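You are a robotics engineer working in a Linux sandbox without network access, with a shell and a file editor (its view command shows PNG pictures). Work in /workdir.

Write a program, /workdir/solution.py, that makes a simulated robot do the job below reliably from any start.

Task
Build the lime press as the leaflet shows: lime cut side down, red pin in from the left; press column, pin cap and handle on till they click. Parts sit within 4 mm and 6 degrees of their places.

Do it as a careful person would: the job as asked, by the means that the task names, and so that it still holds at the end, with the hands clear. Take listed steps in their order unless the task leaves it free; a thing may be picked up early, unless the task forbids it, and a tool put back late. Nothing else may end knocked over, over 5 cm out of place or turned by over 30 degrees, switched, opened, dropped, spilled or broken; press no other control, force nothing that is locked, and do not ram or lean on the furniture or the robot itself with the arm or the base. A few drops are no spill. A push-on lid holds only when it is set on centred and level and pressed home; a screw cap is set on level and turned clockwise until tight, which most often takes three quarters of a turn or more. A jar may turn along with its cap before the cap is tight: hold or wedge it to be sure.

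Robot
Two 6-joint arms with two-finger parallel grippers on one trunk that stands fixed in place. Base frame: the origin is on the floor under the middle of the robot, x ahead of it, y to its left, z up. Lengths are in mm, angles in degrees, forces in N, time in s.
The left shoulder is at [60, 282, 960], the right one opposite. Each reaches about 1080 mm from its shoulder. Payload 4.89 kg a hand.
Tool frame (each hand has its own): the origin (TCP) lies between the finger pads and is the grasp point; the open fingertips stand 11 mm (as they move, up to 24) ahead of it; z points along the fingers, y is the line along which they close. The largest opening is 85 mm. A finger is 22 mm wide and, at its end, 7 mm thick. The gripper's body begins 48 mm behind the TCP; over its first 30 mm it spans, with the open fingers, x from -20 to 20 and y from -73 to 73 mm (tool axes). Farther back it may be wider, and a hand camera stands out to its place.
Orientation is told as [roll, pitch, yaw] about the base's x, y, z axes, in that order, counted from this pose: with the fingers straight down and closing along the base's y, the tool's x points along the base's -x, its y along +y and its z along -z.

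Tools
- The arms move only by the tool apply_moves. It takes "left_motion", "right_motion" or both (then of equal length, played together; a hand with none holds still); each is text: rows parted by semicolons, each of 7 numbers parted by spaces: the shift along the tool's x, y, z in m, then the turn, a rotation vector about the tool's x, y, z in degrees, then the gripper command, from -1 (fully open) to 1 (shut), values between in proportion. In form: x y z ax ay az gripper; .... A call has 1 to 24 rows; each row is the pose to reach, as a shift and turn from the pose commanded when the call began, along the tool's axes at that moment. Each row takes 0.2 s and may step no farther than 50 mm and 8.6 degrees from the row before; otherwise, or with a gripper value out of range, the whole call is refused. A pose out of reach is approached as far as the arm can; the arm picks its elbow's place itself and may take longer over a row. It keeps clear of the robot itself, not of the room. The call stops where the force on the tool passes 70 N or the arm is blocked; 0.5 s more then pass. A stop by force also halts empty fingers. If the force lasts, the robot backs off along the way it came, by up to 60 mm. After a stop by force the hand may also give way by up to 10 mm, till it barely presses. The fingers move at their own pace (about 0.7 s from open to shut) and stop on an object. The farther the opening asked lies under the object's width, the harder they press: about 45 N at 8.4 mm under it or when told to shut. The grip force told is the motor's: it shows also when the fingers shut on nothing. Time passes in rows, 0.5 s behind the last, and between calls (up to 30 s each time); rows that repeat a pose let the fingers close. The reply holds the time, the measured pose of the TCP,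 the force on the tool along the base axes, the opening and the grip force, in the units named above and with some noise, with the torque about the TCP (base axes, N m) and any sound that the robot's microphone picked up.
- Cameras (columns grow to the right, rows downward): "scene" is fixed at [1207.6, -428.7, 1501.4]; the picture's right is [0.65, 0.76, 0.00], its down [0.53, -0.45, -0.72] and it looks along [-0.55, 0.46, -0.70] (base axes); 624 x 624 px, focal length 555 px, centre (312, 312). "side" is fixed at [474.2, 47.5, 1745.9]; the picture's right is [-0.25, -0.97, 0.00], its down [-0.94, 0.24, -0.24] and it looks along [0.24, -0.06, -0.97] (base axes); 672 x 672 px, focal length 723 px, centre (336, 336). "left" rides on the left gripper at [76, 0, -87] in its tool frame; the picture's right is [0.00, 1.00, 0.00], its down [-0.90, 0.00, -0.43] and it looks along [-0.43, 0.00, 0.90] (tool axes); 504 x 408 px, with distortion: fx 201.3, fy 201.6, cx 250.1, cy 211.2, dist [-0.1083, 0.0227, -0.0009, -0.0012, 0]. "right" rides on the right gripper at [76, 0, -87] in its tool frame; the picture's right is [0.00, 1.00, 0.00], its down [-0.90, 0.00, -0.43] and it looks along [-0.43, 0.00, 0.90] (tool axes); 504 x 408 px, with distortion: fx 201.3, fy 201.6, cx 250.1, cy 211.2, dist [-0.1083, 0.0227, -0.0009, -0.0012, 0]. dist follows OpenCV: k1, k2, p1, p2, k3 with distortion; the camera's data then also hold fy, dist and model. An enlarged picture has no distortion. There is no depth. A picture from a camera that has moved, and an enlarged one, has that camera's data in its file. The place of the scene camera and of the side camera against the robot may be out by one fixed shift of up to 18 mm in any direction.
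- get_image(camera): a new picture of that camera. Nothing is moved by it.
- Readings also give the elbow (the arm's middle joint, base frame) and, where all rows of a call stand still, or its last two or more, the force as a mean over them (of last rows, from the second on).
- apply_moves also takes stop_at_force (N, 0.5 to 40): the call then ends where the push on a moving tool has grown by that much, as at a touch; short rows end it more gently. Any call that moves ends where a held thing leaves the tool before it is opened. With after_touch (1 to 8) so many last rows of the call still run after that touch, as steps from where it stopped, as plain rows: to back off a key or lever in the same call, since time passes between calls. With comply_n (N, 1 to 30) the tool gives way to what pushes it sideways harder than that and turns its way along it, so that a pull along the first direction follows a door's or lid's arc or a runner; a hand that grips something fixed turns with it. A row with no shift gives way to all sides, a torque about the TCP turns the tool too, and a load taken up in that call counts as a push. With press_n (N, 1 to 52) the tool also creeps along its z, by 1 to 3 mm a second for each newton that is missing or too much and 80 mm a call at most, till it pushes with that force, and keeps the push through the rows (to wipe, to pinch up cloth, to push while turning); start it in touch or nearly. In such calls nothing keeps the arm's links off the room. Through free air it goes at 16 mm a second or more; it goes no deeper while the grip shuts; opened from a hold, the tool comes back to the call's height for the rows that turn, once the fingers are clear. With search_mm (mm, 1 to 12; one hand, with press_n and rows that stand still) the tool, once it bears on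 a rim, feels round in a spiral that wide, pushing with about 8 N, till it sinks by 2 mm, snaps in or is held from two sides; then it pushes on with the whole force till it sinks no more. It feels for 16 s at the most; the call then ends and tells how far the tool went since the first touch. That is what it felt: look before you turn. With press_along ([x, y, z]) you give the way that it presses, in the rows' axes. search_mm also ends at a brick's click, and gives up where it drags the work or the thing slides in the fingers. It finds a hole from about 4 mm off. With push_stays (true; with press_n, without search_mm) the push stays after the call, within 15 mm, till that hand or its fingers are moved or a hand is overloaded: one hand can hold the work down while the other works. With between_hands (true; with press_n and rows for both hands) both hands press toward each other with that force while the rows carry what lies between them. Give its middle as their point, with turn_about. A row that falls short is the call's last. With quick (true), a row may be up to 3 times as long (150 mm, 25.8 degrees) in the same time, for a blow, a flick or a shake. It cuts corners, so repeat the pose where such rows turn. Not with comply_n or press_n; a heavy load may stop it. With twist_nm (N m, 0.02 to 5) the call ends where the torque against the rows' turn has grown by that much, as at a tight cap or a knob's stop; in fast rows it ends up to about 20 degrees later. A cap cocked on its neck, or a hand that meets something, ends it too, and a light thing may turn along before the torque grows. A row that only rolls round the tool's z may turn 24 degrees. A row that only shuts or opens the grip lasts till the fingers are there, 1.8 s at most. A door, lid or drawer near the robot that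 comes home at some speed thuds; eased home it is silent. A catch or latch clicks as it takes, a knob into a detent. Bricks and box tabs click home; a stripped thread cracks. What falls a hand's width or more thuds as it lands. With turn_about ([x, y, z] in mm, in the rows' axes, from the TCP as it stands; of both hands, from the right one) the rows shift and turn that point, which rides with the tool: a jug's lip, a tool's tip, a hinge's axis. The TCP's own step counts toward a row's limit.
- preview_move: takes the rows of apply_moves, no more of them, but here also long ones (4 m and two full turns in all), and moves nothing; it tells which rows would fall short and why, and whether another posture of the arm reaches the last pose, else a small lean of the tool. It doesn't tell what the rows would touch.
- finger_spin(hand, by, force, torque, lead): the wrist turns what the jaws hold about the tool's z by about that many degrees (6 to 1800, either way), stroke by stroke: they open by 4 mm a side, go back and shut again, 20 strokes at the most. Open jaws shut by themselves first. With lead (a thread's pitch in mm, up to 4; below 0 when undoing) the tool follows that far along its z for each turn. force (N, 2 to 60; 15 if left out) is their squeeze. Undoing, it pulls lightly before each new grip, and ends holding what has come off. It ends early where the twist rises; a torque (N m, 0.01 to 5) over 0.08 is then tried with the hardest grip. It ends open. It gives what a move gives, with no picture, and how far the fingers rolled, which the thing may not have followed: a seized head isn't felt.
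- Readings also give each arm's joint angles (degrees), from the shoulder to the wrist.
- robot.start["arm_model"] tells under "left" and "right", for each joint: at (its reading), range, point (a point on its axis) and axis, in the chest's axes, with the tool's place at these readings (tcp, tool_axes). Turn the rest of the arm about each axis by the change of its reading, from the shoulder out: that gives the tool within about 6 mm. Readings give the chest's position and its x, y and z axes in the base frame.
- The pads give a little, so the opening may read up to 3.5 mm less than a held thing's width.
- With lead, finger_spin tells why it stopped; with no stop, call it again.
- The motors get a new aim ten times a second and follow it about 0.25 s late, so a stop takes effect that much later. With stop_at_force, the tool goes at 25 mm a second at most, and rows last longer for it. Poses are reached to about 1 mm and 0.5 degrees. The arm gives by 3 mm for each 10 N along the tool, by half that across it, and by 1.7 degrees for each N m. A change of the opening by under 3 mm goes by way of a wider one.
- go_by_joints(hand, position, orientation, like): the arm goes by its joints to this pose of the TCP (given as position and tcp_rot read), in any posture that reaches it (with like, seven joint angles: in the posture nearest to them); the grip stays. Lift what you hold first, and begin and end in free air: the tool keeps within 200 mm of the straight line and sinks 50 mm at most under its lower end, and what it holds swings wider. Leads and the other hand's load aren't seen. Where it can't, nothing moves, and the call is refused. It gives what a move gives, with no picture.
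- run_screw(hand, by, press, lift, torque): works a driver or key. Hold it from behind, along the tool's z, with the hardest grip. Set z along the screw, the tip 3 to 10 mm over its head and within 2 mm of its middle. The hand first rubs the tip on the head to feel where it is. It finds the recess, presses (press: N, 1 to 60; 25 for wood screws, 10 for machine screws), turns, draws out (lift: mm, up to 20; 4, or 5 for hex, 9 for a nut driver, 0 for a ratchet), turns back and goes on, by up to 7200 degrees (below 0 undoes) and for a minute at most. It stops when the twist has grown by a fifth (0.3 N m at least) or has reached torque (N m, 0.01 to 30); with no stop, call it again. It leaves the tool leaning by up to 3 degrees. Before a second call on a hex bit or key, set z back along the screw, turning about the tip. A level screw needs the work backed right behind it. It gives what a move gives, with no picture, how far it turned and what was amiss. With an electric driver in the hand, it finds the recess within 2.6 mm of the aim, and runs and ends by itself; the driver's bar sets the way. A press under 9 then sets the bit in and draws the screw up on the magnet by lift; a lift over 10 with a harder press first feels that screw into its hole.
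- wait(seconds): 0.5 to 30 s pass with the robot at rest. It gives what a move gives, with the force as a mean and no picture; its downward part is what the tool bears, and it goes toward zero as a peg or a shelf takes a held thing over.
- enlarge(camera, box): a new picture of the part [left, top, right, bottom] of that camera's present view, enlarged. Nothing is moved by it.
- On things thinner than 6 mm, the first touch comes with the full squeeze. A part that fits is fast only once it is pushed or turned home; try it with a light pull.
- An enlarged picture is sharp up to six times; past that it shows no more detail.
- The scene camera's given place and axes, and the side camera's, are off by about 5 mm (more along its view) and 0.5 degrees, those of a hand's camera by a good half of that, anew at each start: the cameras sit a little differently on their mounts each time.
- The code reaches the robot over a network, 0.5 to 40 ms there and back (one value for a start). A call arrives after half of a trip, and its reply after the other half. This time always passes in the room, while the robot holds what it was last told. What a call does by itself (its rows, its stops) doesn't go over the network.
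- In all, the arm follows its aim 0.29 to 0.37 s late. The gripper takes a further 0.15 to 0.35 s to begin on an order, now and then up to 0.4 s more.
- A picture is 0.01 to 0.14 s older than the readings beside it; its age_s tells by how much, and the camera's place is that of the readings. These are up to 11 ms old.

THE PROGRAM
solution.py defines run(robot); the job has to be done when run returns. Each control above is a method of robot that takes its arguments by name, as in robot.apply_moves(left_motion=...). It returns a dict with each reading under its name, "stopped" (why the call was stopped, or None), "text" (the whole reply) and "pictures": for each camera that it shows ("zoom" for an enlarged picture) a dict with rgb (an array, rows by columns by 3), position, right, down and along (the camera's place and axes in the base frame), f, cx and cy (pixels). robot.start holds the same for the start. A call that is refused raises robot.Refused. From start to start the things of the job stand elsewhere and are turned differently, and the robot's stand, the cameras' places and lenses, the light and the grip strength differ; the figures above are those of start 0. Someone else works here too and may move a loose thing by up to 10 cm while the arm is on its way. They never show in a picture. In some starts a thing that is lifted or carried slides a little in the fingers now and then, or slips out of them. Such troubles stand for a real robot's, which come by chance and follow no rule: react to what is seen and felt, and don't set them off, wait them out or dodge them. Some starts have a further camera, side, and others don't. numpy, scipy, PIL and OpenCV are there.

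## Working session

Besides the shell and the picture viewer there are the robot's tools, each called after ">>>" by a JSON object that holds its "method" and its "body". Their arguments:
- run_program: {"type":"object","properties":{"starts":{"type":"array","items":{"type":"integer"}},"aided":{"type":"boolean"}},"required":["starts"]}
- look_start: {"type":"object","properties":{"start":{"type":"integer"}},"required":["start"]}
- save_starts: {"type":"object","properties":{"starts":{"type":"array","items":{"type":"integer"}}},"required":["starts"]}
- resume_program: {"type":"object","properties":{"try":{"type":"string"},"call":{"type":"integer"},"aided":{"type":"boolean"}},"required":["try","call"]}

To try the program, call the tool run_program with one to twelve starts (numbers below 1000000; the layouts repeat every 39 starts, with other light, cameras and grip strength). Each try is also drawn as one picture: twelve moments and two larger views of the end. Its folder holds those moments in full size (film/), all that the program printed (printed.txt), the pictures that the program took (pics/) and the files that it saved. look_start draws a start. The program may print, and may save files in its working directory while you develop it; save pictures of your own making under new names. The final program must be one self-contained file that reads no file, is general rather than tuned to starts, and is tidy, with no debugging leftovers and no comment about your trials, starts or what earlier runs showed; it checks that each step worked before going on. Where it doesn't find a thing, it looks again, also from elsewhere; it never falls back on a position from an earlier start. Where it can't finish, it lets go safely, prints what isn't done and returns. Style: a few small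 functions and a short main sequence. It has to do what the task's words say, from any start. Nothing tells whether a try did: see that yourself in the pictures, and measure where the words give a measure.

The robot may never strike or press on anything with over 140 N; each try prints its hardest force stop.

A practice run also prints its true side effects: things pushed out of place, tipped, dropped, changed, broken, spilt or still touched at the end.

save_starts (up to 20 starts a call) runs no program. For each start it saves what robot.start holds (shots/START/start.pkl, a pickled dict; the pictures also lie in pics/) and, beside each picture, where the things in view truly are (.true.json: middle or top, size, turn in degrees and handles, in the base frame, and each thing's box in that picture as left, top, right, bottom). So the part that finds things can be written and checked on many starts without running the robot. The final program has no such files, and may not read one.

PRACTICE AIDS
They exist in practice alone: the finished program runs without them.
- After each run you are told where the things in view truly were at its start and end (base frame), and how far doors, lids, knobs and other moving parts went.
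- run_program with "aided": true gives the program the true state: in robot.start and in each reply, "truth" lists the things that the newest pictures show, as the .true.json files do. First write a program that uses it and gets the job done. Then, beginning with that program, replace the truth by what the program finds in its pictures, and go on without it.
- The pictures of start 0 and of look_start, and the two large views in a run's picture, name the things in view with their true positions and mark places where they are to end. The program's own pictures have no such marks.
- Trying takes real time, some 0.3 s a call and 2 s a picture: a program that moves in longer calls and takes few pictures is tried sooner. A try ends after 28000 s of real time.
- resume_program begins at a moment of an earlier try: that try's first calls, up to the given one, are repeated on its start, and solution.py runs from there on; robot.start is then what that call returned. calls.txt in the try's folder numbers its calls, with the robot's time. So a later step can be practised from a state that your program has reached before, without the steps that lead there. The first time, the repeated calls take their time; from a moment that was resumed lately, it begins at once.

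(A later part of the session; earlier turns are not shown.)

```bash
cd /workdir && cat src/d_parts.py src/e_arm.py
```

```text
# ---------------------------------------------------------------- the parts
# Each part's axes are those of the built press: x from the handle to the column, y to the left, z up.

CHEEK = [(-14.9, -118), (-14.9, -139.6), (-9.9, -144.6), (9.9, -144.6), (14.9, -139.6), (14.9, -118)]
BAR = [(-99.4, 6.3), (-99.4, -6.7), (-7.3, -6.7), (-9.6, 2.8), (-20.7, 2.8), (-20.7, 6.3)]
TRAY = [loft(rounded(130, 100, 12), [(1, 0), (1, 15)]), loft(rounded(124, 94, 7), [(1, 15), (1, 5), (0, 5)])]
SHAPES = {
    "leaflet": Shape(prism([(-96, 0), (0, -265), (96, 0)], -210, 210, ALONG_Y), spacing=8),
    "left tray": Shape(*TRAY, lathe([(29.8, 5), (29.8, 27.5), (26.5, 27.5), (26.5, 5)], shift(68, 42, 0)),
                       loft(SQUARE, [(19, 5), (19, 17), (16, 17), (16, 5)], shift(68, -42, 0)), spacing=4),
    "right tray": Shape(*TRAY, spacing=4),
    "base": Shape(prism(rounded(84.6, 54.6, 13.7), 0.6, 17),
                  loft(SQUARE, [(15.65, 17), (15.65, 14.5)], shift(54.8, 0, 0)),
                  lathe([(26, 17), (26, 14.5)], shift(-20, 0, 0)), spacing=3),
    "column": Shape(box((-14.9, 14.9), (-14.9, 14.9), (0.2, 118)), box((-18.7, 18.7), (-18.7, 18.7), (69.6, 74.9)),
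                    prism(CHEEK, 6.5, 14.9, ALONG_Y), prism(CHEEK, -14.9, -6.5, ALONG_Y),
                    box((9.7, 14.9), (-6.5, 6.5), (118, 128.4)), box((-14.9, -9.7), (-6.5, 6.5), (118, 128.4)),
                    lathe([(4.4, -14.9), (4.4, 14.9)], shift(0, 0, 133) @ ALONG_Y)),
    "beaker": Shape(lathe([(0, 0.3), (24.8, 0.3), (24.4, 51.7), (22.3, 51.7), (22.3, 2.7), (0, 2.7)])),
    "bracket": Shape(loft(SQUARE, [(15.45, 0), (19.3, 0), (19.3, 33.3), (15.45, 33.3), (15.45, 0)]),
                     lathe([(26.2, 0), (31.8, 0), (31.8, 11.1), (26.2, 11.1), (26.2, 0)], shift(-75, 0, 0)),
                     box((-45, -19.3), (-8.7, 8.7), (0, 11.6))),
    "funnel": Shape(lathe([(0, 0), (6, 0), (25.6, 11.7), (25.6, 21.7), (29.45, 21.7), (29.45, 31.6), (26.65, 31.6),
                           (26.65, 24.2), (22, 24.2), (22, 11.5), (3, 1)])),
    "strainer": Shape(lathe([(0, 0.2), (25.4, 0.2), (25.4, 15.9), (22.85, 15.9), (21.85, 14.9), (21.85, 10.4),
                             (0, 10.4)])),
    "lime": Shape(lathe([(0, 0)] + dome(21.1, 24.4))),
    "lever": Shape(lathe([(4.3, -5.8), (10, -5.8), (10, 5.8), (4.3, 5.8), (4.3, -5.8)], ALONG_Y),
                   prism(BAR, -5.8, 5.8, ALONG_Y), lathe(dome(21, 5.1, -90), shift(-75.4, 0, -12.6)),
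                   lathe([(0, -123.3), (3.5, -123.3), (5, -121.8), (5, -99.4)], ALONG_X)),
    "pin": Shape(lathe([(0, -41.5), (2.2, -41.5), (4, -39.7), (4, 0), (10.9, 0), (10.9, 13.1), (0, 13.1)], ALONG_Y)),
    "cap": Shape(lathe([(0, -15.9), (9.9, -15.9), (10.9, -14.9), (10.9, 0), (5.3, 0), (4, -2), (4, -9), (0, -9)],
                       ALONG_Y)),
    "handle": Shape(lathe([(0, -69), (9.9, -69), (11.85, -67.1), (11.85, -1.9), (9.9, 0), (6.4, 0), (5, -2), (5, -20),
                           (0, -20)], ALONG_X)),
}


class Grip(NamedTuple):
    tip: tuple  # where the fingertips go, in the part's axes
    width: float
    yaws: tuple
    leans: range = range(-40, 41, 10)


class Joint(NamedTuple):
    parent: str
    place: tuple  # in the parent's axes
    way: np.ndarray  # that the part goes in
    stroke: float  # from how far off it has to come straight
    force: float = 8  # the hardest push
    fall: float = 0  # how far over its place the fingers have to leave it


GRIPS = {  # a second grip serves where the first cannot
    "column": [Grip((0, 0, 88), 30, (0, 90, 180, 270))],
    "beaker": [Grip((0, 0, 25), 49, (0,))],
    "bracket": [Grip((0, 0, 13.5), 39, (0, 90, 180, 270), range(-60, 61, 10))],
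    "funnel": [Grip((0, 0, 23), 59, (0,), range(-70, 71, 10))],
    "strainer": [Grip((0, 0, 8.5), 51, (0,))],
    "lime": [Grip((0, 0, 2), 42, (0,))],
    "lever": [Grip((-32, 0, -5), 12, (0, 180))],
    "pin": [Grip((0, 16.9, -9.4), 22, (-90,), range(28, 29))],
    "cap": [Grip((0, -17.7, -9.4), 22, (90,), range(28, 29))],
    "handle": [Grip((-35, 0, -6), 24, (0, 180))],
}
PUSHES = {  # from where the fingertips push on a part that is in
    "column": Grip((0, 0, 156), 14, (0, 90, 180, 270)),
    "pin": Grip((0, 44, -10.3), 0, (-90,), range(28, 29)),
}
SPANNER = Grip((16, 0, 13), 85, (90, -90), range(1))  # turns the base: an open finger in each of its hollows
HOOK = Grip((-12, 0, 13), 0, (0,), range(20, 41, 10))  # draws it: shut fingers in its round hollow, from that middle
SOFT_GAPS = {"lime": 37.5}
JOINTS = {  # in the leaflet's order
    "column": Joint("base", (55, 0, 6), -Z, 14, force=26),
    "beaker": Joint("base", (-20, 0, 12.5), -Z, 8),
    "bracket": Joint("column", (0, 0, 75.3), -Z, 73),
    "funnel": Joint("bracket", (-75, 0, -9.5), -Z, 16),
    "strainer": Joint("funnel", (0, 0, 24.5), -Z, 10),
    "lime": Joint("strainer", (0, 0, 10.4), -Z, 10, force=4, fall=3.5),
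    "lever": Joint("column", (0, 0, 133), -Z, 25),
    "pin": Joint("column", (0, 15, 133), -Y, 45),
    "cap": Joint("column", (0, -15, 133), Y, 15, force=26),
    "handle": Joint("lever", (-100, 0, 0), X, 27, force=20),
}
CRADLED = ("lever", "pin", "cap", "handle")
CLICKING = ("column", "cap", "handle")
ROUND_ABOUT = {"beaker": Z, "funnel": Z, "strainer": Z, "lime": Z, "pin": Y, "cap": Y, "handle": X}


def twins(name):
    """The turns that leave the part as it is."""
    if name in ROUND_ABOUT:
        return [turn(ROUND_ABOUT[name], a) for a in range(0, 360, 15)]
    return [np.eye(4), turn(Z, 180)] if name == "column" else [np.eye(4)]


def leeway(name, mm, degrees):
    """A spread of so many mm and degrees, but for the turn that a round part does not show."""
    return np.r_[np.ones(3) * mm, degrees * (1 - ROUND_ABOUT.get(name, np.zeros(3)))]


# ---------------------------------------------------------------- arms and hands

SIDES = {"left": 1, "right": -1}
DOWN = turn(Y, 180)
CAMERA = frame(np.c_[Y, (-0.9026, 0, -0.4304), (-0.4304, 0, 0.9026)], (76, 0, -87))
LONGEST_STRETCH = 806


def shoulder(side):
    return np.array([60, 420 * SIDES[side], 960])


def wrist_axes(side, position, z):
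    """The wrist's middle, the way that the arm's first joints point, and the axis that the wrist bends round."""
    middle = position - 242 * z
    x, y, _ = middle - shoulder(side)
    swing = np.arctan2(y, x) + SIDES[side] * np.arcsin(134.3 / max(np.hypot(x, y), 135))
    across = np.array([-np.sin(swing), np.cos(swing), 0])
    return middle, across, unit(np.cross(z, across))


def wrist_joints(side, pose):
    """The middles of the wrist's housings, from the hand to the forearm."""
    middle, across, axis = wrist_axes(side, pose[:3, 3], pose[:3, 2])
    return np.array([middle, middle - 100 * axis, middle - 100 * axis + 127 * SIDES[side] * across])


def posture(side, pose):
    """How far the arm is stretched (mm), and how far its wrist is bent and rolled (degrees)."""
    x, z = pose[:3, 0], pose[:3, 2]
    middle, across, axis = wrist_axes(side, pose[:3, 3], z)
    stretch = norm(np.cross(middle - 100 * axis - shoulder(side), across))
    return stretch, 90 - angle(z, across), np.degrees(np.arctan2(np.cross(axis, x) @ z, -axis @ x))


def between(side, a, b, step=48):
    """Poses from a to b, a row's length apart; the wrist rolls the way that its stops allow."""
    rolls = posture(side, a)[2], posture(side, b)[2]

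    def at(share):
        position, z = a[:3, 3] + share * (b - a)[:3, 3], unit(a[:3, 2] + share * (b - a)[:3, 2])
        x = -apply(turn(z, -np.interp(share, (0, 1), rolls)), wrist_axes(side, position, z)[2])
        return frame(np.c_[x, np.cross(z, x), z], position)

    change = difference(a, b)
    count = int(max(norm(change[:3]) / step, norm(change[3:]) / 8.4)) + 1
    while True:
        poses = [at(share) for share in np.linspace(0, 1, count + 1)]
        widest = max(norm(difference(p, q)[3:]) for p, q in zip(poses, poses[1:]))
        if widest < 8.45:
            return poses[1:]
        count = int(count * widest / 8.4) + 1


def fingertip(gap):
    """How far the fingertips stand ahead of the TCP."""
    return np.sqrt(57.15 ** 2 - (gap / 2 - 4.9) ** 2) - 32.5


def hand_boxes(gap):
    """The gripper as boxes (low and high corner) in the tool frame; the first two are the fingertips."""
    g, tip = gap / 2, fingertip(gap)
    finger = [((-11, g, tip - 20), (11, g + 7.5, tip)), ((-11, g, tip - 38), (11, g + 16, tip - 20)),
              ((-19, g + 6, -55), (19, g + 30, tip - 38))]
    pairs = [np.sort(np.multiply(b, (1, s, 1)), 0) for b in finger for s in (1, -1)]
    return np.array(pairs + [((-20, -max(g + 30, 63), -85), (20, max(g + 30, 63), -48)),
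                             ((-42, -45, -290), (42, 45, -78)), ((-64, -30, -120), (-30, 30, -78)),
                             ((30, -25, -125), (100, 25, -72))])


@functools.cache
def hand_shape(gap):
    return Shape(*[box(*corners.T) for corners in hand_boxes(gap)], spacing=8)


def upright(yaw, lean=0):
    """The tool with its fingers down, leaning them away from its camera."""
    return turn(Z, yaw) @ turn(Y, -lean) @ DOWN


class Grasp(NamedTuple):
    pose: np.ndarray  # of the tool, in the part's axes
    width: float


class Link:
    """The robot's last readings, the poses that its hands were last sent to, and whether a catch took or let go."""

    def __init__(self, robot):
        self.robot, self.readings = robot, dict(robot.start)
        self.clicked = self.popped = False
        self.aims = {side: self.pose(side) for side in SIDES}

    def pose(self, side):
        axes = Rotation.from_euler("xyz", self.readings[side + "_tcp_rot"], degrees=True).as_matrix()
        return frame(axes, self.readings[side + "_position"]) @ DOWN

    def call(self, control, **arguments):
        reply = getattr(self.robot, control)(**arguments)
        self.readings.update(reply)
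        for sound in re.findall("snap|pop", " ".join(re.findall("heard:.*", reply["text"]))):
            self.clicked, self.popped = sound == "snap", self.popped or sound == "pop"
        if reply["stopped"]:
            self.aims = {side: self.pose(side) for side in SIDES}
        return reply


class Hand:
    def __init__(self, link, side):
        self.link, self.side = link, side
        self.load = self.hold = self.width = None  # what it carries: its name, pose in the tool frame and width
        self.asked_gap, self.wall = 85, -560

    @property
    def pose(self):
        return self.link.pose(self.side)

    @property
    def aim(self):
        return self.link.aims[self.side]

    @property
    def gap(self):
        return float(self.link.readings[self.side + "_finger_gap"])

    @property
    def grasp(self):
        return Grasp(inv(self.hold), self.width)

    def reaches(self, pose, spare):
        stretch, bend, roll = posture(self.side, pose)
        return (280 < stretch < LONGEST_STRETCH - spare and abs(bend) < 72 and abs(roll) < 170 - spare
                and wrist_joints(self.side, pose)[2, 1] > self.wall + 110 + spare)

    def within_reach(self, pose, spare=8):
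        """The pose, drawn toward an easy place as far as the arm needs."""
        inward = (np.array([450, 200 * SIDES[self.side], 0]) - pose[:3, 3]) * (1, 1, 0)
        for share in np.arange(0, 1, 0.02):
            if self.reaches(shift(share * inward) @ pose, spare):
                return shift(share * inward) @ pose
        raise Trouble(f"the {self.side} arm cannot take up a pose")

    def rows(self, poses):
        steps = [difference(self.aim, pose) / (1000, 1000, 1000, 1, 1, 1) for pose in poses]
        grip = np.clip(1 - self.asked_gap / 42.5, -1, 1)
        return ";".join(" ".join(f"{v:.5f}" for v in (*step, grip)) for step in steps)

    def play(self, poses, **options):
        """Send the poses as rows; tells why the hand did not get to the last one, if it did not."""
        for batch in (poses[i:i + 24] for i in range(0, len(poses), 24)):
            rows = {self.side + "_motion": self.rows(batch)}
            self.link.aims[self.side] = batch[-1]
            if stopped := self.link.call("apply_moves", **rows, **options)["stopped"]:
                return stopped
        if "press_n" not in options and distance(self.pose, self.aim) > 7:
            self.link.aims[self.side] = self.pose
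            return "out of reach"

    def move(self, *goals, step=48):
        """Go through the poses in free air."""
        legs = [between(self.side, a, b, step) for a, b in zip((self.aim, *goals), goals)]
        if stopped := self.play([pose for leg in legs for pose in leg] + [goals[-1]]):
            raise Trouble(f"the {self.side} hand did not arrive ({stopped})")

    def settle(self, goal, way):
        """Go to the pose, and as exactly as the arm can onto its line along that way."""
        self.move(goal, step=4)
        for _ in range(4):
            miss = (goal - self.pose)[:3, 3]
            if norm(np.cross(miss, way)) > 0.6:
                self.move(shift(0.6 * miss) @ self.aim)

    def feel(self, goal, force, step=4):
        """Go slowly toward the pose, till something pushes back with that force."""
        self.play(between(self.side, self.aim, goal, step), stop_at_force=force)

    def press(self, way, force, depth=0, **options):
        """Push along the way with that force, for as long as it takes to go so deep."""
        along = (self.aim[:3, :3].T @ way).round(5).tolist()
        self.play([self.aim] * int(np.clip(5 + depth / 3, 5, 24)), press_n=force, press_along=along, **options)
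        self.link.aims[self.side] = shift(way * ((self.pose - self.aim)[:3, 3] @ way)) @ self.aim

    def set_gap(self, gap):
        self.asked_gap = gap
        self.play([self.aim] * 2)

    def picture(self, points):
        """An enlarged picture of what lies round the points."""
        local = apply(inv(self.pose @ CAMERA), points)
        flat = local[:, :2] / np.maximum(local[:, 2:], 0.55 * norm(local, axis=1, keepdims=True))
        r2 = (flat ** 2).sum(1, keepdims=True)
        pixels = flat * (1 - 0.108 * r2 + 0.023 * r2 ** 2) * 201 + (250, 211)
        half = np.array([252, 204]) * np.clip(((np.ptp(pixels, axis=0) + 16) / (504, 408)).max(), 1 / 6, 1)
        middle = np.clip((pixels.min(0) + pixels.max(0)) / 2, half, (504, 408) - half)
        return self.enlarge(np.round([middle - half, middle + half]).astype(int).ravel().tolist())

    def enlarge(self, part):
        return self.link.call("enlarge", camera=self.side, box=part)["pictures"]["zoom"]
```

```bash
cd /workdir && cat src/f_find.py src/g_cell.py src/h_plan.py
```

```text
# ---------------------------------------------------------------- finding things

class Looks(NamedTuple):
    colour: str
    heart: tuple  # a point in the midst of that colour
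    extent: tuple  # how far the colour goes from there, along the thing's x and y
    headings: range  # in which it may stand, as far as they look different


ANY, HALF, ROUND = range(0, 360, 10), range(-90, 90, 10), range(1)
LOOKS = {
    "base": Looks("green", (0, 0, 14), (85, 55), ANY),
    "leaflet": Looks("paper", (-72, 0, 0), (26, 212), range(-36, 37, 3)),
    "left tray": Looks("beige", (0, 0, 5), (130, 100), range(0, 360, 6)),
    "right tray": Looks("beige", (0, 0, 5), (130, 100), range(-90, 90, 6)),
    "bracket": Looks("green", (-44, 0, 9), (65, 32), ANY),
    "lever": Looks("green", (-47, 0, -3), (58, 22), ANY),
    "lime": Looks("green", (0, 0, 12), (22, 22), ROUND),
    "funnel": Looks("yellow", (0, 0, 20), (30, 30), ROUND),
    "pin": Looks("red", (0, 7, 0), (11, 8), ANY),
    "handle": Looks("brown", (-35, 0, 0), (36, 12), HALF),
    "beaker": Looks("grey", (0, 0, 30), (25, 25), ROUND),
    "strainer": Looks("grey", (0, 0, 10), (26, 26), ROUND),
    "column": Looks("grey", (0, 0, 138), (15, 15), HALF),
    "cap": Looks("black", (0, -8, 0), (11, 9), HALF),
}
GRAIN = 4
FINGER_TRIANGLES = 96


def resting(name):
    """The poses in which the thing may rest, with its heart over the origin."""
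    looks, points = LOOKS[name], SHAPES[name].points
    poses = [turn(Z, a) for a in looks.headings]
    if name == "funnel":
        poses += [turn(Z, a) @ turn(Y, 30) for a in range(0, 360, 30)]
    return [shift(*-apply(pose, looks.heart)[:2], -apply(pose, points)[:, 2].min()) @ pose for pose in poses]


def silhouette(view, points):
    hull = cv2.convexHull(view.project(points).clip(-9999, 9999).astype(np.int32))
    return cv2.fillConvexPoly(np.zeros(view.rgb.shape[:2], np.uint8), hull, 1)


def colour_map(views, colour, grid, ground, claimed):
    """For each point of the grid, the share of the views that show the colour there.

    Only what shows in front of the ground counts, and not the fingers or the claimed things.
    """
    total, count = 0, 0.3
    for view in views:
        taken = np.max([silhouette(view, p) for p in [*claimed, *view.screens[:FINGER_TRIANGLES]]], 0)
        free = silhouette(view, ground) > cv2.dilate(taken, np.ones((7, 7)))
        pixels = view.project(grid)
        weight = sample(free.astype(np.float32), pixels) * view.covers(pixels)
        total += sample(view.coloured(colour), pixels) * weight
        count += 0.7 * weight + 0.3 * view.covers(pixels)
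    return total / count


def stencil(marks):
    """Weights that add up a map under the marks and take off some of what lies round them."""
    cells = np.round(marks[:, :2] / GRAIN).astype(int)
    half = abs(cells).max() + 7
    under = np.zeros((2 * half + 1,) * 2, np.float32)
    under[tuple((cells + half).T)] = 1
    under = cv2.morphologyEx(under, cv2.MORPH_CLOSE, np.ones((5, 5)))
    around = cv2.dilate(under, np.ones((9, 9))) - cv2.dilate(under, np.ones((3, 3)))
    return under / under.sum() - 0.7 * around / around.sum()


def candidates(name, views, area, floor, known):
    """The likeliest places of the thing by its colour, each as a score and a few poses, the best one first."""
    looks, cloud, poses = LOOKS[name], SHAPES[name].cloud, resting(name)
    marks, size = cloud[(abs(cloud - looks.heart) < (*looks.extent, 25)).all(1)], norm(looks.extent)
    axes = [np.arange(low - size - 16, high + size + 16, GRAIN) for low, high in area]
    spots = np.stack(np.meshgrid(*axes, [floor], indexing="ij"), -1)[:, :, 0]
    claimed = [apply(pose, SHAPES[other].points) for other, pose in known.items()
               if other == "leaflet" or LOOKS[other].colour == looks.colour]
    ground = np.vstack([spots[3::4, ::4], spots[3::4, ::4] + (100, 0, 0)]).reshape(-1, 3)
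    shown = colour_map(views, looks.colour, spots + Z * apply(poses[0], looks.heart)[2], ground, claimed)
    scores = np.array([cv2.filter2D(shown.astype(np.float32), -1, stencil(apply(pose, marks))) for pose in poses])
    within = ((spots[..., :2] > np.min(area, 1)) & (spots[..., :2] < np.max(area, 1))).all(2)
    spots, scores = spots[within], scores[:, within]
    enough = max(0.07, scores.max() * (0.8 if size > 60 else 0.3))
    for _ in range(5):
        near = norm(spots - spots[scores.max(0).argmax()], axis=1) < max(25, size)
        best = scores[:, near].max(1)
        if best.max() > enough:
            likely = np.argsort(-best)[:(best > 0.75 * best.max()).sum()]
            yield best.max(), [shift(spots[near][scores[i, near].argmax()]) @ poses[i] for i in likely]
        scores[:, near] = 0


def find(name, views, area, floors, known):
    """Where in the area (ranges of x and y), at about one of these heights, the views show the thing, or None."""
    shape, found = SHAPES[name], []
    places = sorted((c for floor in floors for c in candidates(name, views, area, floor, known)), key=lambda c: -c[0])
    if name == "leaflet":  # its print is all edges, so its colour has to do
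        return next((guesses[0] for colour, guesses in places if colour > 0.3), None)
    spread = leeway(name, (8, 8, 1), np.array([10, 10, 0]) if name == "funnel" else 8 * Z)
    for colour, guesses in places[:5]:
        heart = apply(guesses[0], LOOKS[name].heart)
        near = sorted((v for v in views if v.covers(v.project(heart), 10)), key=lambda v: norm(v.pose[:3, 3] - heart))
        if near and colour > 1.5 * max((score for score, _ in found), default=0) ** 2:
            pose = search(shape, guesses, near[:5], lattice(X, Y, 12, 3), 3, spread)
            found.append((agreement(shape, pose, near[:5], 2) * colour ** 0.5, pose))
    score, pose = max(found, key=lambda pair: pair[0], default=(0, None))
    LOG("find", name, [(round(float(f[0]), 2), round(float(c[0]), 2)) for f, c in zip(found, places)])
    return pose if score > 0.14 else None


# ---------------------------------------------------------------- the robot among the things

ROOM = 12  # mm kept free round a travelling hand


def box_distances(points, boxes):
    """How near the points come to each of the boxes, up to 30 mm."""
    points = points[((points > boxes.min((0, 1)) - 30) & (points < boxes.max((0, 1)) + 30)).all(1), None]
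    outside = np.maximum(np.maximum(boxes[:, 0] - points, points - boxes[:, 1]), 0)
    return norm(outside, axis=2).min(0, initial=30)


def clouds(things):
    return [apply(pose, SHAPES[name].cloud) for name, pose in things.items()]


class Cell:
    """The robot and what is known of the things round it."""

    def __init__(self, robot):
        self.link = Link(robot)
        self.hands = {side: Hand(self.link, side) for side in SIDES}
        self.mounts = {side: np.zeros(6) for side in SIDES}
        self.places = {}  # the poses of the things at rest
        self.sources = {}  # where the parts lay when they were taken
        self.built = ["base"]
        self.table = 0
        self.surveys = 0

    def other(self, hand):
        return next(h for h in self.hands.values() if h is not hand)

    def things(self):
        return {**self.places, **{h.load: h.pose @ h.hold for h in self.hands.values() if h.load}}

    def view(self, hand, picture, name=None):
        """The picture as a view of the named thing, which the hands and the other things may hide."""
        view = View(hand.side, picture, self.mounts)
        bodies = [(hand_shape(round(self.other(hand).gap)), self.other(hand).pose)]
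        bodies += [(SHAPES[n], pose) for n, pose in self.things().items() if name and n != name]
        screens = [apply(pose, shape.triangles) for shape, pose in bodies
                   if view.covers(view.project(apply(pose, shape.cloud))).any()]
        fingers = apply(hand.pose, hand_shape(round(hand.gap)).triangles[:FINGER_TRIANGLES])
        view.screens = np.concatenate([fingers, *screens])
        return view

    def look(self, hand, name):
        return self.view(hand, hand.picture(apply(self.things()[name], SHAPES[name].points)), name)

    def obstacles(self, hand):
        """Points on the other hand and on all things but this hand's load."""
        other = self.other(hand)
        things = {name: pose for name, pose in self.things().items() if name != hand.load}
        return np.vstack([apply(other.pose, hand_shape(round(other.gap)).cloud), *clouds(things)])

    def clearances(self, hand, pose, boxes, obstacles):
        """How near each of the boxes (in the tool frame), and last the wrist, comes to the obstacles or the table."""
        local = apply(inv(pose), obstacles)
        lowest = pose[2, 3] + (boxes * pose[2, :3]).min(1).sum(1) - self.table
        wrist = min(norm(obstacles[::5] - joint, axis=1).min() for joint in wrist_joints(hand.side, pose)) - 65
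        return np.r_[np.minimum(box_distances(local, boxes), lowest), wrist]

    def blocked(self, hand, poses):
        """For each pose, whether the hand or its load would come too near to anything there."""
        boxes = np.concatenate([hand_boxes(hand.gap), hand_boxes(hand.gap if hand.load else hand.asked_gap)])
        if hand.load:
            load = apply(hand.hold, SHAPES[hand.load].points)
            boxes = np.concatenate([boxes, [(load.min(0), load.max(0))]])
        obstacles = self.obstacles(hand)
        return np.array([self.clearances(hand, pose, boxes, obstacles).min() < ROOM for pose in poses])

    def vantage(self, hand, pose):
        """The pose, raised till the hand is free and drawn in till the arm reaches it."""
        for rise in range(0, 300, 8):
            if not self.blocked(hand, [hand.within_reach(raised(pose, rise))]):
                return hand.within_reach(raised(pose, rise))
        raise Trouble(f"no room for the {hand.side} hand")

    def travel(self, hand, goal):
        """Go to the goal, rising over what stands in the way; a load is carried slowly and no higher than needed."""
        line = [hand.aim, *between(hand.side, hand.aim, goal, 24 if hand.load else 46)]
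        heights = np.array([pose[2, 3] for pose in line])
        if hand.load:
            heights[1:-1] = heights.min()
        for _ in range(40):
            heights = np.minimum(np.maximum.accumulate(heights), np.maximum.accumulate(heights[::-1])[::-1])
            path = [hand.within_reach(raised(pose, height - pose[2, 3]), 4) for pose, height in zip(line, heights)]
            blocked = self.blocked(hand, path)
            if not blocked.any():
                tops = [raised(pose, top - pose[2, 3]) for pose, top in zip(path, maximum_filter1d(heights, 3))]
                return hand.move(*[hand.within_reach(pose, 4) for pose in tops[:1] + tops + tops[-1:]], goal)
            heights += 10 * blocked
        raise Trouble(f"no way for the {hand.side} hand")

    def park(self, hand):
        goal = shift(360, 285 * SIDES[hand.side], 1100) @ DOWN
        if distance(hand.pose, goal) > 20:
            self.travel(hand, goal)

    def two_views(self, hand, name, pose):
        """Views of the thing from both sides of that pose of the hand."""
        sides = sorted((pose @ shift(0, y, 0) for y in (50, -50)), key=lambda p: distance(p, hand.pose))
        views = []
        for side in sides:
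            self.travel(hand, self.vantage(hand, side))
            views.append(self.look(hand, name))
        return views


# ---------------------------------------------------------------- choosing grasps

OPEN_BY = 13  # mm over a part's width


def grasps(grip):
    """The grip at each of its yaws and leans; leaning, the fingers' lower corners keep their height."""
    for yaw, lean in itertools.product(grip.yaws, grip.leans):
        corner = 11 * np.sin(np.radians(lean))
        tip = shift(grip.tip) @ turn(Z, yaw) @ shift(corner, 0, abs(corner))
        yield Grasp(tip @ upright(0, lean) @ shift(0, 0, -fingertip(grip.width)), grip.width)


def awkwardness(cell, hand, pose, gap, rise, obstacles):
    """How bad a pose is to take or leave a part in, coming from that much higher; over 100 where it won't do."""
    tilt, spare = angle(pose[:3, 2], -Z), 1 if hand.load else 6
    if tilt > 73 or not (hand.reaches(pose, spare + 3) and hand.reaches(raised(pose, rise), spare)):
        return np.inf
    room = cell.clearances(hand, pose, hand_boxes(gap), obstacles)
    tips, fingers, rest = room[:2].min(), room[2:6].min(), room[6:].min()
    stretch, _, roll = posture(hand.side, pose)
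    crowding = np.maximum(0, [4 - tips, 6 - fingers, (20 - rest) / 3]) ** 2 / 4
    strain = (max(0, stretch - 740) / 28) ** 2 + max(0, -SIDES[hand.side] * pose[1, 3] - 80) / 40
    return (tilt / 20) ** 2 + (roll / 120) ** 2 + strain + crowding.sum() + 100 * (room.min() <= 0)


def seat(cell, name):
    joint = JOINTS[name]
    return cell.places[joint.parent] @ shift(joint.place)


def way_in(cell, name):
    joint = JOINTS[name]
    return cell.places[joint.parent][:3, :3] @ joint.way


def best_twin(cell, hand, name, pose, grasp, rise):
    """Of the part's poses that equal this one, the least awkward for that grasp: its awkwardness and the pose."""
    obstacles = np.vstack(clouds({**cell.places, name: pose}))
    options = [pose @ twin for twin in twins(name)]
    costs = [awkwardness(cell, hand, option @ grasp.pose, grasp.width + OPEN_BY, rise, obstacles) for option in options]
    return min(costs), options[np.argmin(costs)]


def best_seat(cell, hand, name, grasp):
    joint = JOINTS[name]
    return best_twin(cell, hand, name, seat(cell, name), grasp, 15 - joint.way[2] * joint.stroke)


def hands_for(cell, name):
    return [cell.hands[side] for side in {"pin": ["left"], "cap": ["right"]}.get(name, SIDES)]


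def plan_pick(cell, name):
    """The hand and grasp that suit both the part's place and its seat; the part's pose becomes the twin to take."""
    for grip in GRIPS[name]:
        least, plan = 100, None
        for hand, grasp in itertools.product(hands_for(cell, name), grasps(grip)):
            cost, pose = best_twin(cell, hand, name, cell.places[name], grasp, 45)
            if cost < least and (cost := cost + best_seat(cell, hand, name, grasp)[0]) < least:
                least, plan = cost, (hand, grasp, pose)
        if plan:
            hand, grasp, cell.places[name] = plan
            LOG("plan", name, hand.side, round(least, 1), "tilt", round(angle((plan[2] @ grasp.pose)[:3, 2], -Z)))
            return hand, grasp
    raise Trouble(f"no hand can take the {name} to its place")


def plan_push(cell, name):
    """The hand and its pose from which to push on a part that is in."""
    options = [(*best_twin(cell, hand, name, seat(cell, name), grasp, 15), hand, grasp)
               for hand, grasp in itertools.product(hands_for(cell, name), grasps(PUSHES[name]))]
    cost, pose, hand, grasp = min(options, key=lambda option: option[0])
    if cost > 100:
        raise Trouble(f"no hand can push on the {name}")
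    return hand, pose @ grasp.pose


def base_path(base, middle, degrees):
    """Poses of the base as it is drawn to that middle and then turned."""
    draw = np.r_[middle - base[:2, 3], 0]
    drawn = [shift(share * draw) @ base for share in np.linspace(0, 1, int(norm(draw) / 8) + 2)]
    return drawn + [drawn[-1] @ turn(Z, a) for a in np.linspace(0, degrees, int(abs(degrees) / 4) + 1)[1:]]


def plan_slide(cell):
    """The hand, its grasp and the base's path that bring the bare base within easy reach, its front to the robot."""
    base, options = cell.places["base"], []
    y, askew = np.mean([cell.places[side + " tray"][1, 3] for side in SIDES]), heading(base[:3, 0])
    obstacles = np.vstack(clouds({n: pose for n, pose in cell.places.items() if n != "base" and "tray" not in n}))
    outline = np.array([[(-a, -b, 0), (a, b, 20)] for a, b in ((71, 55), (81, 51), (85, 41))])
    hollow = shift(-20, 0, 0) @ turn(Z, -askew)
    ways = [(list(grasps(SPANNER)), degrees) for degrees in np.array([-360, 0, 360]) - askew if abs(degrees) < 240]
    ways.append(([Grasp(hollow @ pose, width) for pose, width in grasps(HOOK)], 0))
    for draw, (holds, degrees) in itertools.product(range(-150, 46, 10), ways):
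        path = base_path(base, (base[0, 3] + draw, y), degrees)
        room = min(box_distances(apply(inv(pose), obstacles), outline).min() for pose in path[1::2])
        cost = abs(draw) / 150 + max(0, path[-1][0, 3] - 800) / 20 + max(0, 12 - room)
        cost += 15 * (abs(heading(path[-1][:3, 0])) > 30)
        for hand, grasp in itertools.product(cell.hands.values(), holds):
            poses = [pose @ grasp.pose for pose in path[::4] + path[-1:]]
            if abs(np.diff([posture(hand.side, pose)[2] for pose in poses])).max() < 90:
                strain = max(awkwardness(cell, hand, pose, grasp.width, 30, obstacles) for pose in poses)
                options.append((cost + strain / 2, hand, grasp, path))
    cost, *plan = min(options, key=lambda option: option[0])
    if cost > 50:
        raise Trouble("no hand can slide the base")
    LOG("slide", round(cost, 1), plan[0].side, plan[1].width, (plan[2][-1] - base)[:2, 3], len(plan[2]))
    return plan
```

```bash
cd /workdir && cat src/i_look.py src/j_steps.py
```

```text
# ---------------------------------------------------------------- looking

SURE = 0.3  # the agreement from which a fit is believed


def survey(cell):
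    """Wide views of the table; each survey looks from other places than the one before."""
    ahead, outward = [(0, 190), (40, 290), (-40, 130)][cell.surveys % 3]
    cell.surveys += 1
    views = []
    for x, lean in ((520, 0), (650, 8), (780, 20)):
        for hand in cell.hands.values():
            eye = np.array([x + ahead, outward * SIDES[hand.side], 1150])
            cell.travel(hand, cell.vantage(hand, shift(eye - (upright(0, lean) @ CAMERA)[:3, 3]) @ upright(0, lean)))
        for hand, part in itertools.product(cell.hands.values(), ([0, 15, 309, 265], [195, 15, 504, 265])):
            views.append(cell.view(hand, hand.enlarge(part)))
    for hand in cell.hands.values():
        cell.park(hand)
    return views


def search_area(cell, name):
    """The ranges of x and y in which to look for the thing, and the heights on which it may stand."""
    if "base" not in cell.places:
        return ((400, 1100), (-300, 300)), [cell.table] if cell.table else range(680, 821, 20)
    x, y, z = cell.places["base"][:3, 3]
    if name == "leaflet":
        return ((x + 80, x + 400), (y - 150, y + 150)), [z]
    if "tray" in name:
        return ((x - 200, x + 200), sorted(y + SIDES[name.split()[0]] * np.array([100, 350]))), [z]
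    x, y, _ = np.mean([cell.places[side + " tray"][:3, 3] for side in SIDES], 0)
    return ((x - 165, x + 280), (y - 520, y + 520)), [z + (5 if name in CRADLED else 2.5)]


def search_for(cell, name, views=()):
    """Find the thing on the table, in these views or else in new ones; tells the views that showed it."""
    cell.places.pop(name, None)
    for fresh in (not views, True, True):
        views = survey(cell) if fresh else views
        pose = find(name, views, *search_area(cell, name), cell.places)
        if pose is not None:
            cell.places[name] = pose
            TRUTH(cell, name)
            return views
    raise Trouble(f"the {name} is nowhere to be seen")


def calibrate(cell):
    """Look at the base from all round, to learn how the cameras sit on the hands and how high the table is."""
    base, views = cell.places["base"], []
    for hand in cell.hands.values():
        side = SIDES[hand.side]
        cell.park(cell.other(hand))
        aim = np.array([min(base[0, 3] - 30, 740), base[1, 3] + 50 * side, base[2, 3]])
        for yaw, lean in ((0, 25), (-90, 20), (0, -15), (90, 20), (130, 0)):
            camera = upright(side * yaw, lean) @ CAMERA @ turn(X, 12)
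            pose = shift(aim - 290 * camera[:3, 2] - camera[:3, 3]) @ upright(side * yaw, lean)
            cell.travel(hand, cell.vantage(hand, raised(pose, max(0, base[2, 3] + 205 - pose[2, 3]))))
            views.append(cell.look(hand, "base"))
    reaches = (14, 12, 10, 8, 6, 4, 3, 2, 1.5, 1, 1, 0.7, 0.7, 0.7)
    base, = fit_together([SHAPES["base"]], [base], [(10, 10, 15, 0, 0, 5)], [views], reaches, SIDES)
    LOG("calibrated", cell.mounts, [round(agreement(SHAPES["base"], base, [v]), 2) for v in views])
    if min(agreement(SHAPES["base"], base, [v for v in views if v.camera == side]) for side in SIDES) < 0.4:
        raise Trouble("the cameras' views of the base do not agree")
    cell.places["base"], cell.table = base, base[2, 3]
    TRUTH(cell, "base")


def find_wall(cell, views):
    """The y at which the table ends on the right, against the wall."""
    x, y, z = cell.places["right tray"][:3, 3]
    grid = np.stack(np.meshgrid(x + np.arange(-120, 121, 4), y - np.arange(200, 600, 4), [z]), -1)[:, :, 0]
    wood = colour_map(views, "wood", grid, grid.reshape(-1, 3), []).mean(1)
    return grid[np.flatnonzero(wood > 0.4 * wood.max())[-1], 0, 1]


def find_everything(cell):
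    views = search_for(cell, "base")
    cell.table = cell.places["base"][2, 3]
    views = search_for(cell, "leaflet", views)
    calibrate(cell)
    for name in list(LOOKS)[1:]:
        views = search_for(cell, name, views)
    cell.hands["right"].wall = find_wall(cell, views)
    LOG("wall", cell.hands["right"].wall)


def hover(cell, name, pose):
    """That pose of the tool, raised till the fingertips are well over the part."""
    top = apply(cell.places[name], SHAPES[name].points)[:, 2].max()
    return raised(pose, max(45, top + 40 - pose[2, 3]))


def accept(cell, name, pose, views):
    """Take the pose as the thing's place if each view bears it out; else the thing counts as lost."""
    support = [agreement(SHAPES[name], pose, [view]) for view in views]
    LOG("  seen", name, difference(cell.places[name], pose), np.round(support, 2))
    if np.mean(support) > SURE and min(support) > SURE / 2:
        cell.places[name] = pose
        TRUTH(cell, name)
        return True
    del cell.places[name]
    return False


def locate(cell, hand, name, pose):
    """Look closely at a loose thing from round that pose of the hand; tells whether it is there."""
    views, known = cell.two_views(hand, name, pose), cell.places[name]
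    spot = (*apply(known, LOOKS[name].heart)[:2], apply(known, SHAPES[name].points)[:, 2].min())
    guesses = [known] + [shift(spot) @ turn(Z, heading(known[:3, 0])) @ rest for rest in resting(name)]
    found = search(SHAPES[name], guesses, views, lattice(X, Y, 10, 2), 2, leeway(name, 4, 4))
    return accept(cell, name, found, views)


def relocate_press(cell, before):
    """Find the base anew; what is built on it has gone along."""
    cell.places = before
    old = before["base"]
    parts = {name: inv(old) @ cell.places.pop(name) for name in cell.built}
    try:
        search_for(cell, "base")
    finally:
        cell.places.update({name: cell.places.get("base", old) @ place for name, place in parts.items()})


def refresh(cell, hand, name, pose):
    """Look at a part of the press from round that pose of the hand, to have its place as this hand sees it."""
    views, before = cell.two_views(hand, name, pose), dict(cell.places)
    spread = leeway(name, 1.5, np.array([0.2, 3 if name == "lever" else 0.2, 1]))
    if not accept(cell, name, fit(SHAPES[name], before[name], views, spread), views):
        relocate_press(cell, before)
        raise Trouble(f"the {name} was not where it had been")


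def pinch_point(hand):
    """The tool's axes, set in the middle of where the pads touch the load."""
    points = apply(hand.hold, SHAPES[hand.load].cloud)
    points = points[(abs(points[:, 0]) < 13) & (points[:, 2] < fingertip(hand.gap) + 2)]
    if not len(points):
        raise Trouble(f"the {hand.load} has slid out from between the pads")
    return hand.pose @ shift(points[abs(points[:, 1]) > abs(points[:, 1]).max() - 1.5].mean(0) * (1, 0, 1))


def regauge(cell, hand):
    """See how the load sits in the hand: about as it was taken, unless it has clearly slid down or swung."""
    name, tool, pads = hand.load, hand.pose, pinch_point(hand)
    shape, views, held = SHAPES[name], [cell.look(hand, name)], tool @ hand.hold
    kept = search(shape, [held], views, lattice(tool[:3, 0], tool[:3, 1], 1.5, 0.5), 1, leeway(name, 0.7, 0.5))
    swing = name != "lime"  # whose outline does not show a tilt
    swung = [pads @ turn(Y, a) @ inv(pads) @ held for a in range(-24 * swing, 24 * swing + 1, 4)]
    slid = search(shape, swung, views, np.outer(np.arange(-40, 5), Z), 1.5, leeway(name, 1, 2 * swing))
    support = [agreement(shape, pose, views) for pose in (kept, slid)]
    LOG("  held", name, *[difference(pads, pose @ inv(held) @ pads) for pose in (kept, slid)], np.round(support, 2))
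    if max(support) < 0.8 * SURE:
        raise Trouble(f"the {name} is not seen in the hand")
    hand.hold = inv(tool) @ (slid if support[1] > support[0] + 0.1 else kept)


# ---------------------------------------------------------------- the steps

ATTEMPTS = 5


def grips(hand, name, width):
    return max(width - 4.5, SOFT_GAPS.get(name, 0) + 1.2) < hand.gap < width + 3


def grab(cell, hand, name, grasp):
    """Come down on the part and shut the fingers on it."""
    goal = cell.places[name] @ grasp.pose
    hand.asked_gap = grasp.width + OPEN_BY
    cell.travel(hand, hand.within_reach(hover(cell, name, goal)))
    hand.move(raised(goal, 40), step=20)
    hand.feel(goal, 8)
    SAY(hand, "at", difference(goal, hand.pose))
    if (hand.pose - goal)[2, 3] > 3:
        raise Trouble(f"the fingers met something on their way to the {name}")
    hand.set_gap(SOFT_GAPS.get(name, 0))
    SAY(hand, "shut")
    if not grips(hand, name, grasp.width):
        raise Trouble(f"the fingers missed the {name}")


def short_of_seat(cell, hand):
    return (seat(cell, hand.load) - hand.pose @ hand.hold)[:3, 3] @ way_in(cell, hand.load)


def draw_out(cell, hand):
    """Draw the load back out of its joint."""
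    back = JOINTS[hand.load].stroke + 8 - short_of_seat(cell, hand)
    hand.move(shift(-back * way_in(cell, hand.load)) @ hand.aim, step=8)


def at_seat(cell, hand, name, grasp, back):
    """The tool's pose that holds the part so far back from its seat."""
    cost, pose = best_seat(cell, hand, name, grasp)
    if cost == np.inf:
        raise Trouble(f"the {name} cannot be brought to its place as it is held")
    return shift(-back * way_in(cell, name)) @ pose @ grasp.pose


def look_at_seat(cell, hand, name, grasp):
    """Look at the part's seat with the hand turned as it will be there."""
    outlook = raised(at_seat(cell, hand, name, grasp, JOINTS[name].stroke), 20)
    behind_fingers = max(0, -(inv(outlook) @ seat(cell, name))[0, 3])
    refresh(cell, hand, JOINTS[name].parent, outlook @ shift(-behind_fingers, 0, 0))


def fetch(cell, name):
    """Take the part up, after a close look at its seat and at it by the hand that takes it; tells that hand."""
    seen_by = None
    for _ in range(ATTEMPTS):
        if name not in cell.places:
            search_for(cell, name)
        hand, grasp = plan_pick(cell, name)
        if hand is seen_by:
            break
        cell.park(cell.other(hand))
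        hand.asked_gap = 85
        look_at_seat(cell, hand, name, grasp)
        seen_by = locate(cell, hand, name, hover(cell, name, cell.places[name] @ grasp.pose)) and hand
    else:
        raise Trouble(f"the {name} could not be made out from close by")
    grab(cell, hand, name, grasp)
    hold = inv(hand.pose) @ cell.places.pop(name)
    hand.load, hand.hold, hand.width = name, shift(0, inv(grasp.pose)[1, 3] - hold[1, 3], 0) @ hold, grasp.width
    if distance(hand.pose @ hold, seat(cell, name)) < JOINTS[name].stroke:
        draw_out(cell, hand)
    else:
        cell.sources[name] = hand.pose @ hand.hold
        hand.move(raised(hand.aim, 25), step=10)
    return hand


def let_go(cell, hand):
    """Open the fingers and rise clear."""
    if hand.load:
        cell.places[hand.load], hand.load = hand.pose @ hand.hold, None
    hand.set_gap(min(85, hand.gap + OPEN_BY - 2))
    hand.move(hand.within_reach(raised(hand.aim, 25)), cell.vantage(hand, raised(hand.aim, 40)), step=15)


@contextlib.contextmanager
def touching(cell, name):
    """Gives a hand whose fingertips rest on the outer end of a part that is in; draws it off afterwards."""
    (hand, pose), way = plan_push(cell, name), way_in(cell, name)
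    hand.asked_gap = PUSHES[name].width
    cell.travel(hand, pose)
    hand.feel(shift(20 * way) @ pose, 3)
    SAY(hand, "touching", difference(pose, hand.pose))
    try:
        yield hand
    finally:
        hand.press(way, 1)
        hand.move(pose, step=8)


def line_up(cell, hand):
    """Take the load to its joint's mouth, unless it slides in by itself."""
    name, stroke = hand.load, JOINTS[hand.load].stroke
    cell.travel(hand, at_seat(cell, hand, name, hand.grasp, stroke + 10))
    regauge(cell, hand)
    hand.settle(at_seat(cell, hand, name, hand.grasp, min(stroke, short_of_seat(cell, hand))), way_in(cell, name))


def is_home(cell, hand):
    if hand.load in CLICKING:
        return cell.link.clicked
    return short_of_seat(cell, hand) < 2.5 + JOINTS[hand.load].fall


def push_home(cell, hand, backer=None):
    """Push the load in, feeling for the hole if it catches at the mouth; the backer pushes against it."""
    name, joint, way = hand.load, JOINTS[hand.load], way_in(cell, hand.load)
    short = functools.partial(short_of_seat, cell, hand)

    def press(force):
        if backer:
            backer.press(-way, max(2, force - 2), push_stays=True)
        hand.press(way, force, short())
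        SAY(hand, f"press {force}", np.round(inv(seat(cell, name)) @ hand.pose @ hand.hold, 1)[:3, 3])

    hand.feel(shift((short() + 2) * way) @ hand.aim, 4, step=1.5)
    SAY(hand, "feel", np.round(inv(seat(cell, name)) @ hand.pose @ hand.hold, 1)[:3, 3])
    if short() > max(3 + joint.fall, joint.stroke - 7):
        press(4)
    if short() > max(3 + joint.fall, joint.stroke - 7):
        hand.press(way, 8, search_mm=3)
        SAY(hand, "search", np.round(inv(seat(cell, name)) @ hand.pose @ hand.hold, 1)[:3, 3])
    force = min(8, joint.force)
    while not is_home(cell, hand) and force <= joint.force and short() > -5:
        before = short()
        press(force)
        if before - short() < 1.5:
            force += 6 if short() < 5 else np.inf
    for force in (10, 2) if backer else (2,):
        press(force)
    if not is_home(cell, hand):
        draw_out(cell, hand)
        raise Trouble(f"the {name} did not go home")


def inspect(cell, hand, name):
    """Check by sight that the part sits in its place."""
    meant, views = cell.places[name], cell.two_views(hand, name, hand.aim)
    if not accept(cell, name, fit(SHAPES[name], meant, views, leeway(name, 3, 3)), views):
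        raise Trouble(f"the {name} is not seen in its place")
    miss = difference(meant, cell.places[name])
    if norm(miss[:3]) > 3.5 or norm(miss[3:]) > 5.5:
        raise Trouble(f"the {name} sits {norm(miss[:3]):.1f} mm and {norm(miss[3:]):.1f} degrees off its place")


def put_back(cell, hand):
    """Set the load down where it was taken."""
    goal = cell.sources[hand.load] @ inv(hand.hold)
    cell.travel(hand, cell.vantage(hand, raised(goal, 30)))
    hand.feel(raised(goal, -3), 4)
    let_go(cell, hand)


def recover(cell, keep):
    """After trouble: a hand keeps its load if it may and still has it; else it ends open and clear."""
    for hand in cell.hands.values():
        hand.play([hand.aim] * 2)
        if hand.load and not grips(hand, hand.load, hand.width):
            hand.load = None
        if hand.load and not keep:
            put_back(cell, hand)
        elif not hand.load and not (hand.gap > 20 and hand.asked_gap and not cell.blocked(hand, [hand.pose])):
            let_go(cell, hand)


def add_part(cell, name):
    if hand := next((hand for hand in cell.hands.values() if hand.load), None):
        cell.park(cell.other(hand))
        look_at_seat(cell, hand, name, hand.grasp)
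    else:
        hand = fetch(cell, name)
    cell.link.clicked = False
    line_up(cell, hand)
    with touching(cell, "pin") if name == "cap" else contextlib.nullcontext() as backer:
        push_home(cell, hand, backer)
    let_go(cell, hand)
    cell.places[name] = seat(cell, name)
    if name not in CLICKING:
        inspect(cell, hand, name)
    cell.built.append(name)


def secure_column(cell):
    """If a catch was heard to let go, press the column home again."""
    if cell.link.popped:
        for hand in cell.hands.values():
            cell.park(hand)
        with touching(cell, "column") as hand:
            hand.press(-Z, JOINTS["column"].force)
            SAY(hand, "secured")
            cell.link.popped = False


def slide_base(cell):
    hand, grasp, path = plan_slide(cell)
    if distance(path[0], path[-1]) < 15 and abs(heading(path[0][:3, 0])) < 30:
        return
    cell.park(cell.other(hand))
    refresh(cell, hand, "base", raised(path[0] @ grasp.pose, 70))
    goal = cell.places["base"] @ grasp.pose
    hand.asked_gap = grasp.width
    cell.travel(hand, raised(goal, 30))
    hand.settle(raised(goal, 10), Z)
    hand.feel(raised(hand.aim, -12), 4)
    SAY(hand, "in base", difference(goal, hand.pose))
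    if (hand.pose - goal)[2, 3] > 2:
        raise Trouble("the fingers missed the base's hollows")
    poses = [pose @ inv(path[0]) @ raised(hand.pose, 0.5) for pose in path]
    hand.play(poses + poses[-1:] * 2)
    SAY(hand, "slid")
    hand.play([poses[-2]])
    cell.places["base"] = hand.pose @ inv(grasp.pose)
    hand.move(raised(hand.aim, 40), step=10)
    if not locate(cell, hand, "base", raised(hand.aim, 40)):
        search_for(cell, "base")


def face_front(cell):
    """Where the base stands back to front or far off, slide it so that the hands get at all its joints."""
    if abs(heading(cell.places["base"][:3, 0])) > 30 or cell.places["base"][0, 3] > 845:
        slide_base(cell)
    if abs(heading(cell.places["base"][:3, 0])) > 30:
        raise Trouble("the base did not turn all the way")


def persist(cell, step, *arguments):
    """Do the step, and again after trouble."""
    for attempt in range(ATTEMPTS):
        try:
            if attempt:
                recover(cell, keep=attempt % 2)
            return step(cell, *arguments)
        except Trouble as trouble:
            print(f"{step.__name__.replace('_', ' ')}: {trouble}")
    raise Trouble("too many attempts")


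def stand_down(cell):
    """Set down what the hands hold and take them clear."""
    for hand in cell.hands.values():
        with contextlib.suppress(Trouble):
            if hand.load:
                put_back(cell, hand)
        with contextlib.suppress(Trouble):
            let_go(cell, hand)
            cell.park(hand)


def run(robot):
    cell = Cell(robot)
    try:
        persist(cell, find_everything)
        persist(cell, face_front)
        for name in JOINTS:
            persist(cell, add_part, name)
            persist(cell, secure_column)
        print("The press is built.")
    except (Trouble, robot.Refused) as trouble:
        print(f"Stopped: {trouble}. Not done:", ", ".join(name for name in JOINTS if name not in cell.built))
    stand_down(cell)
```

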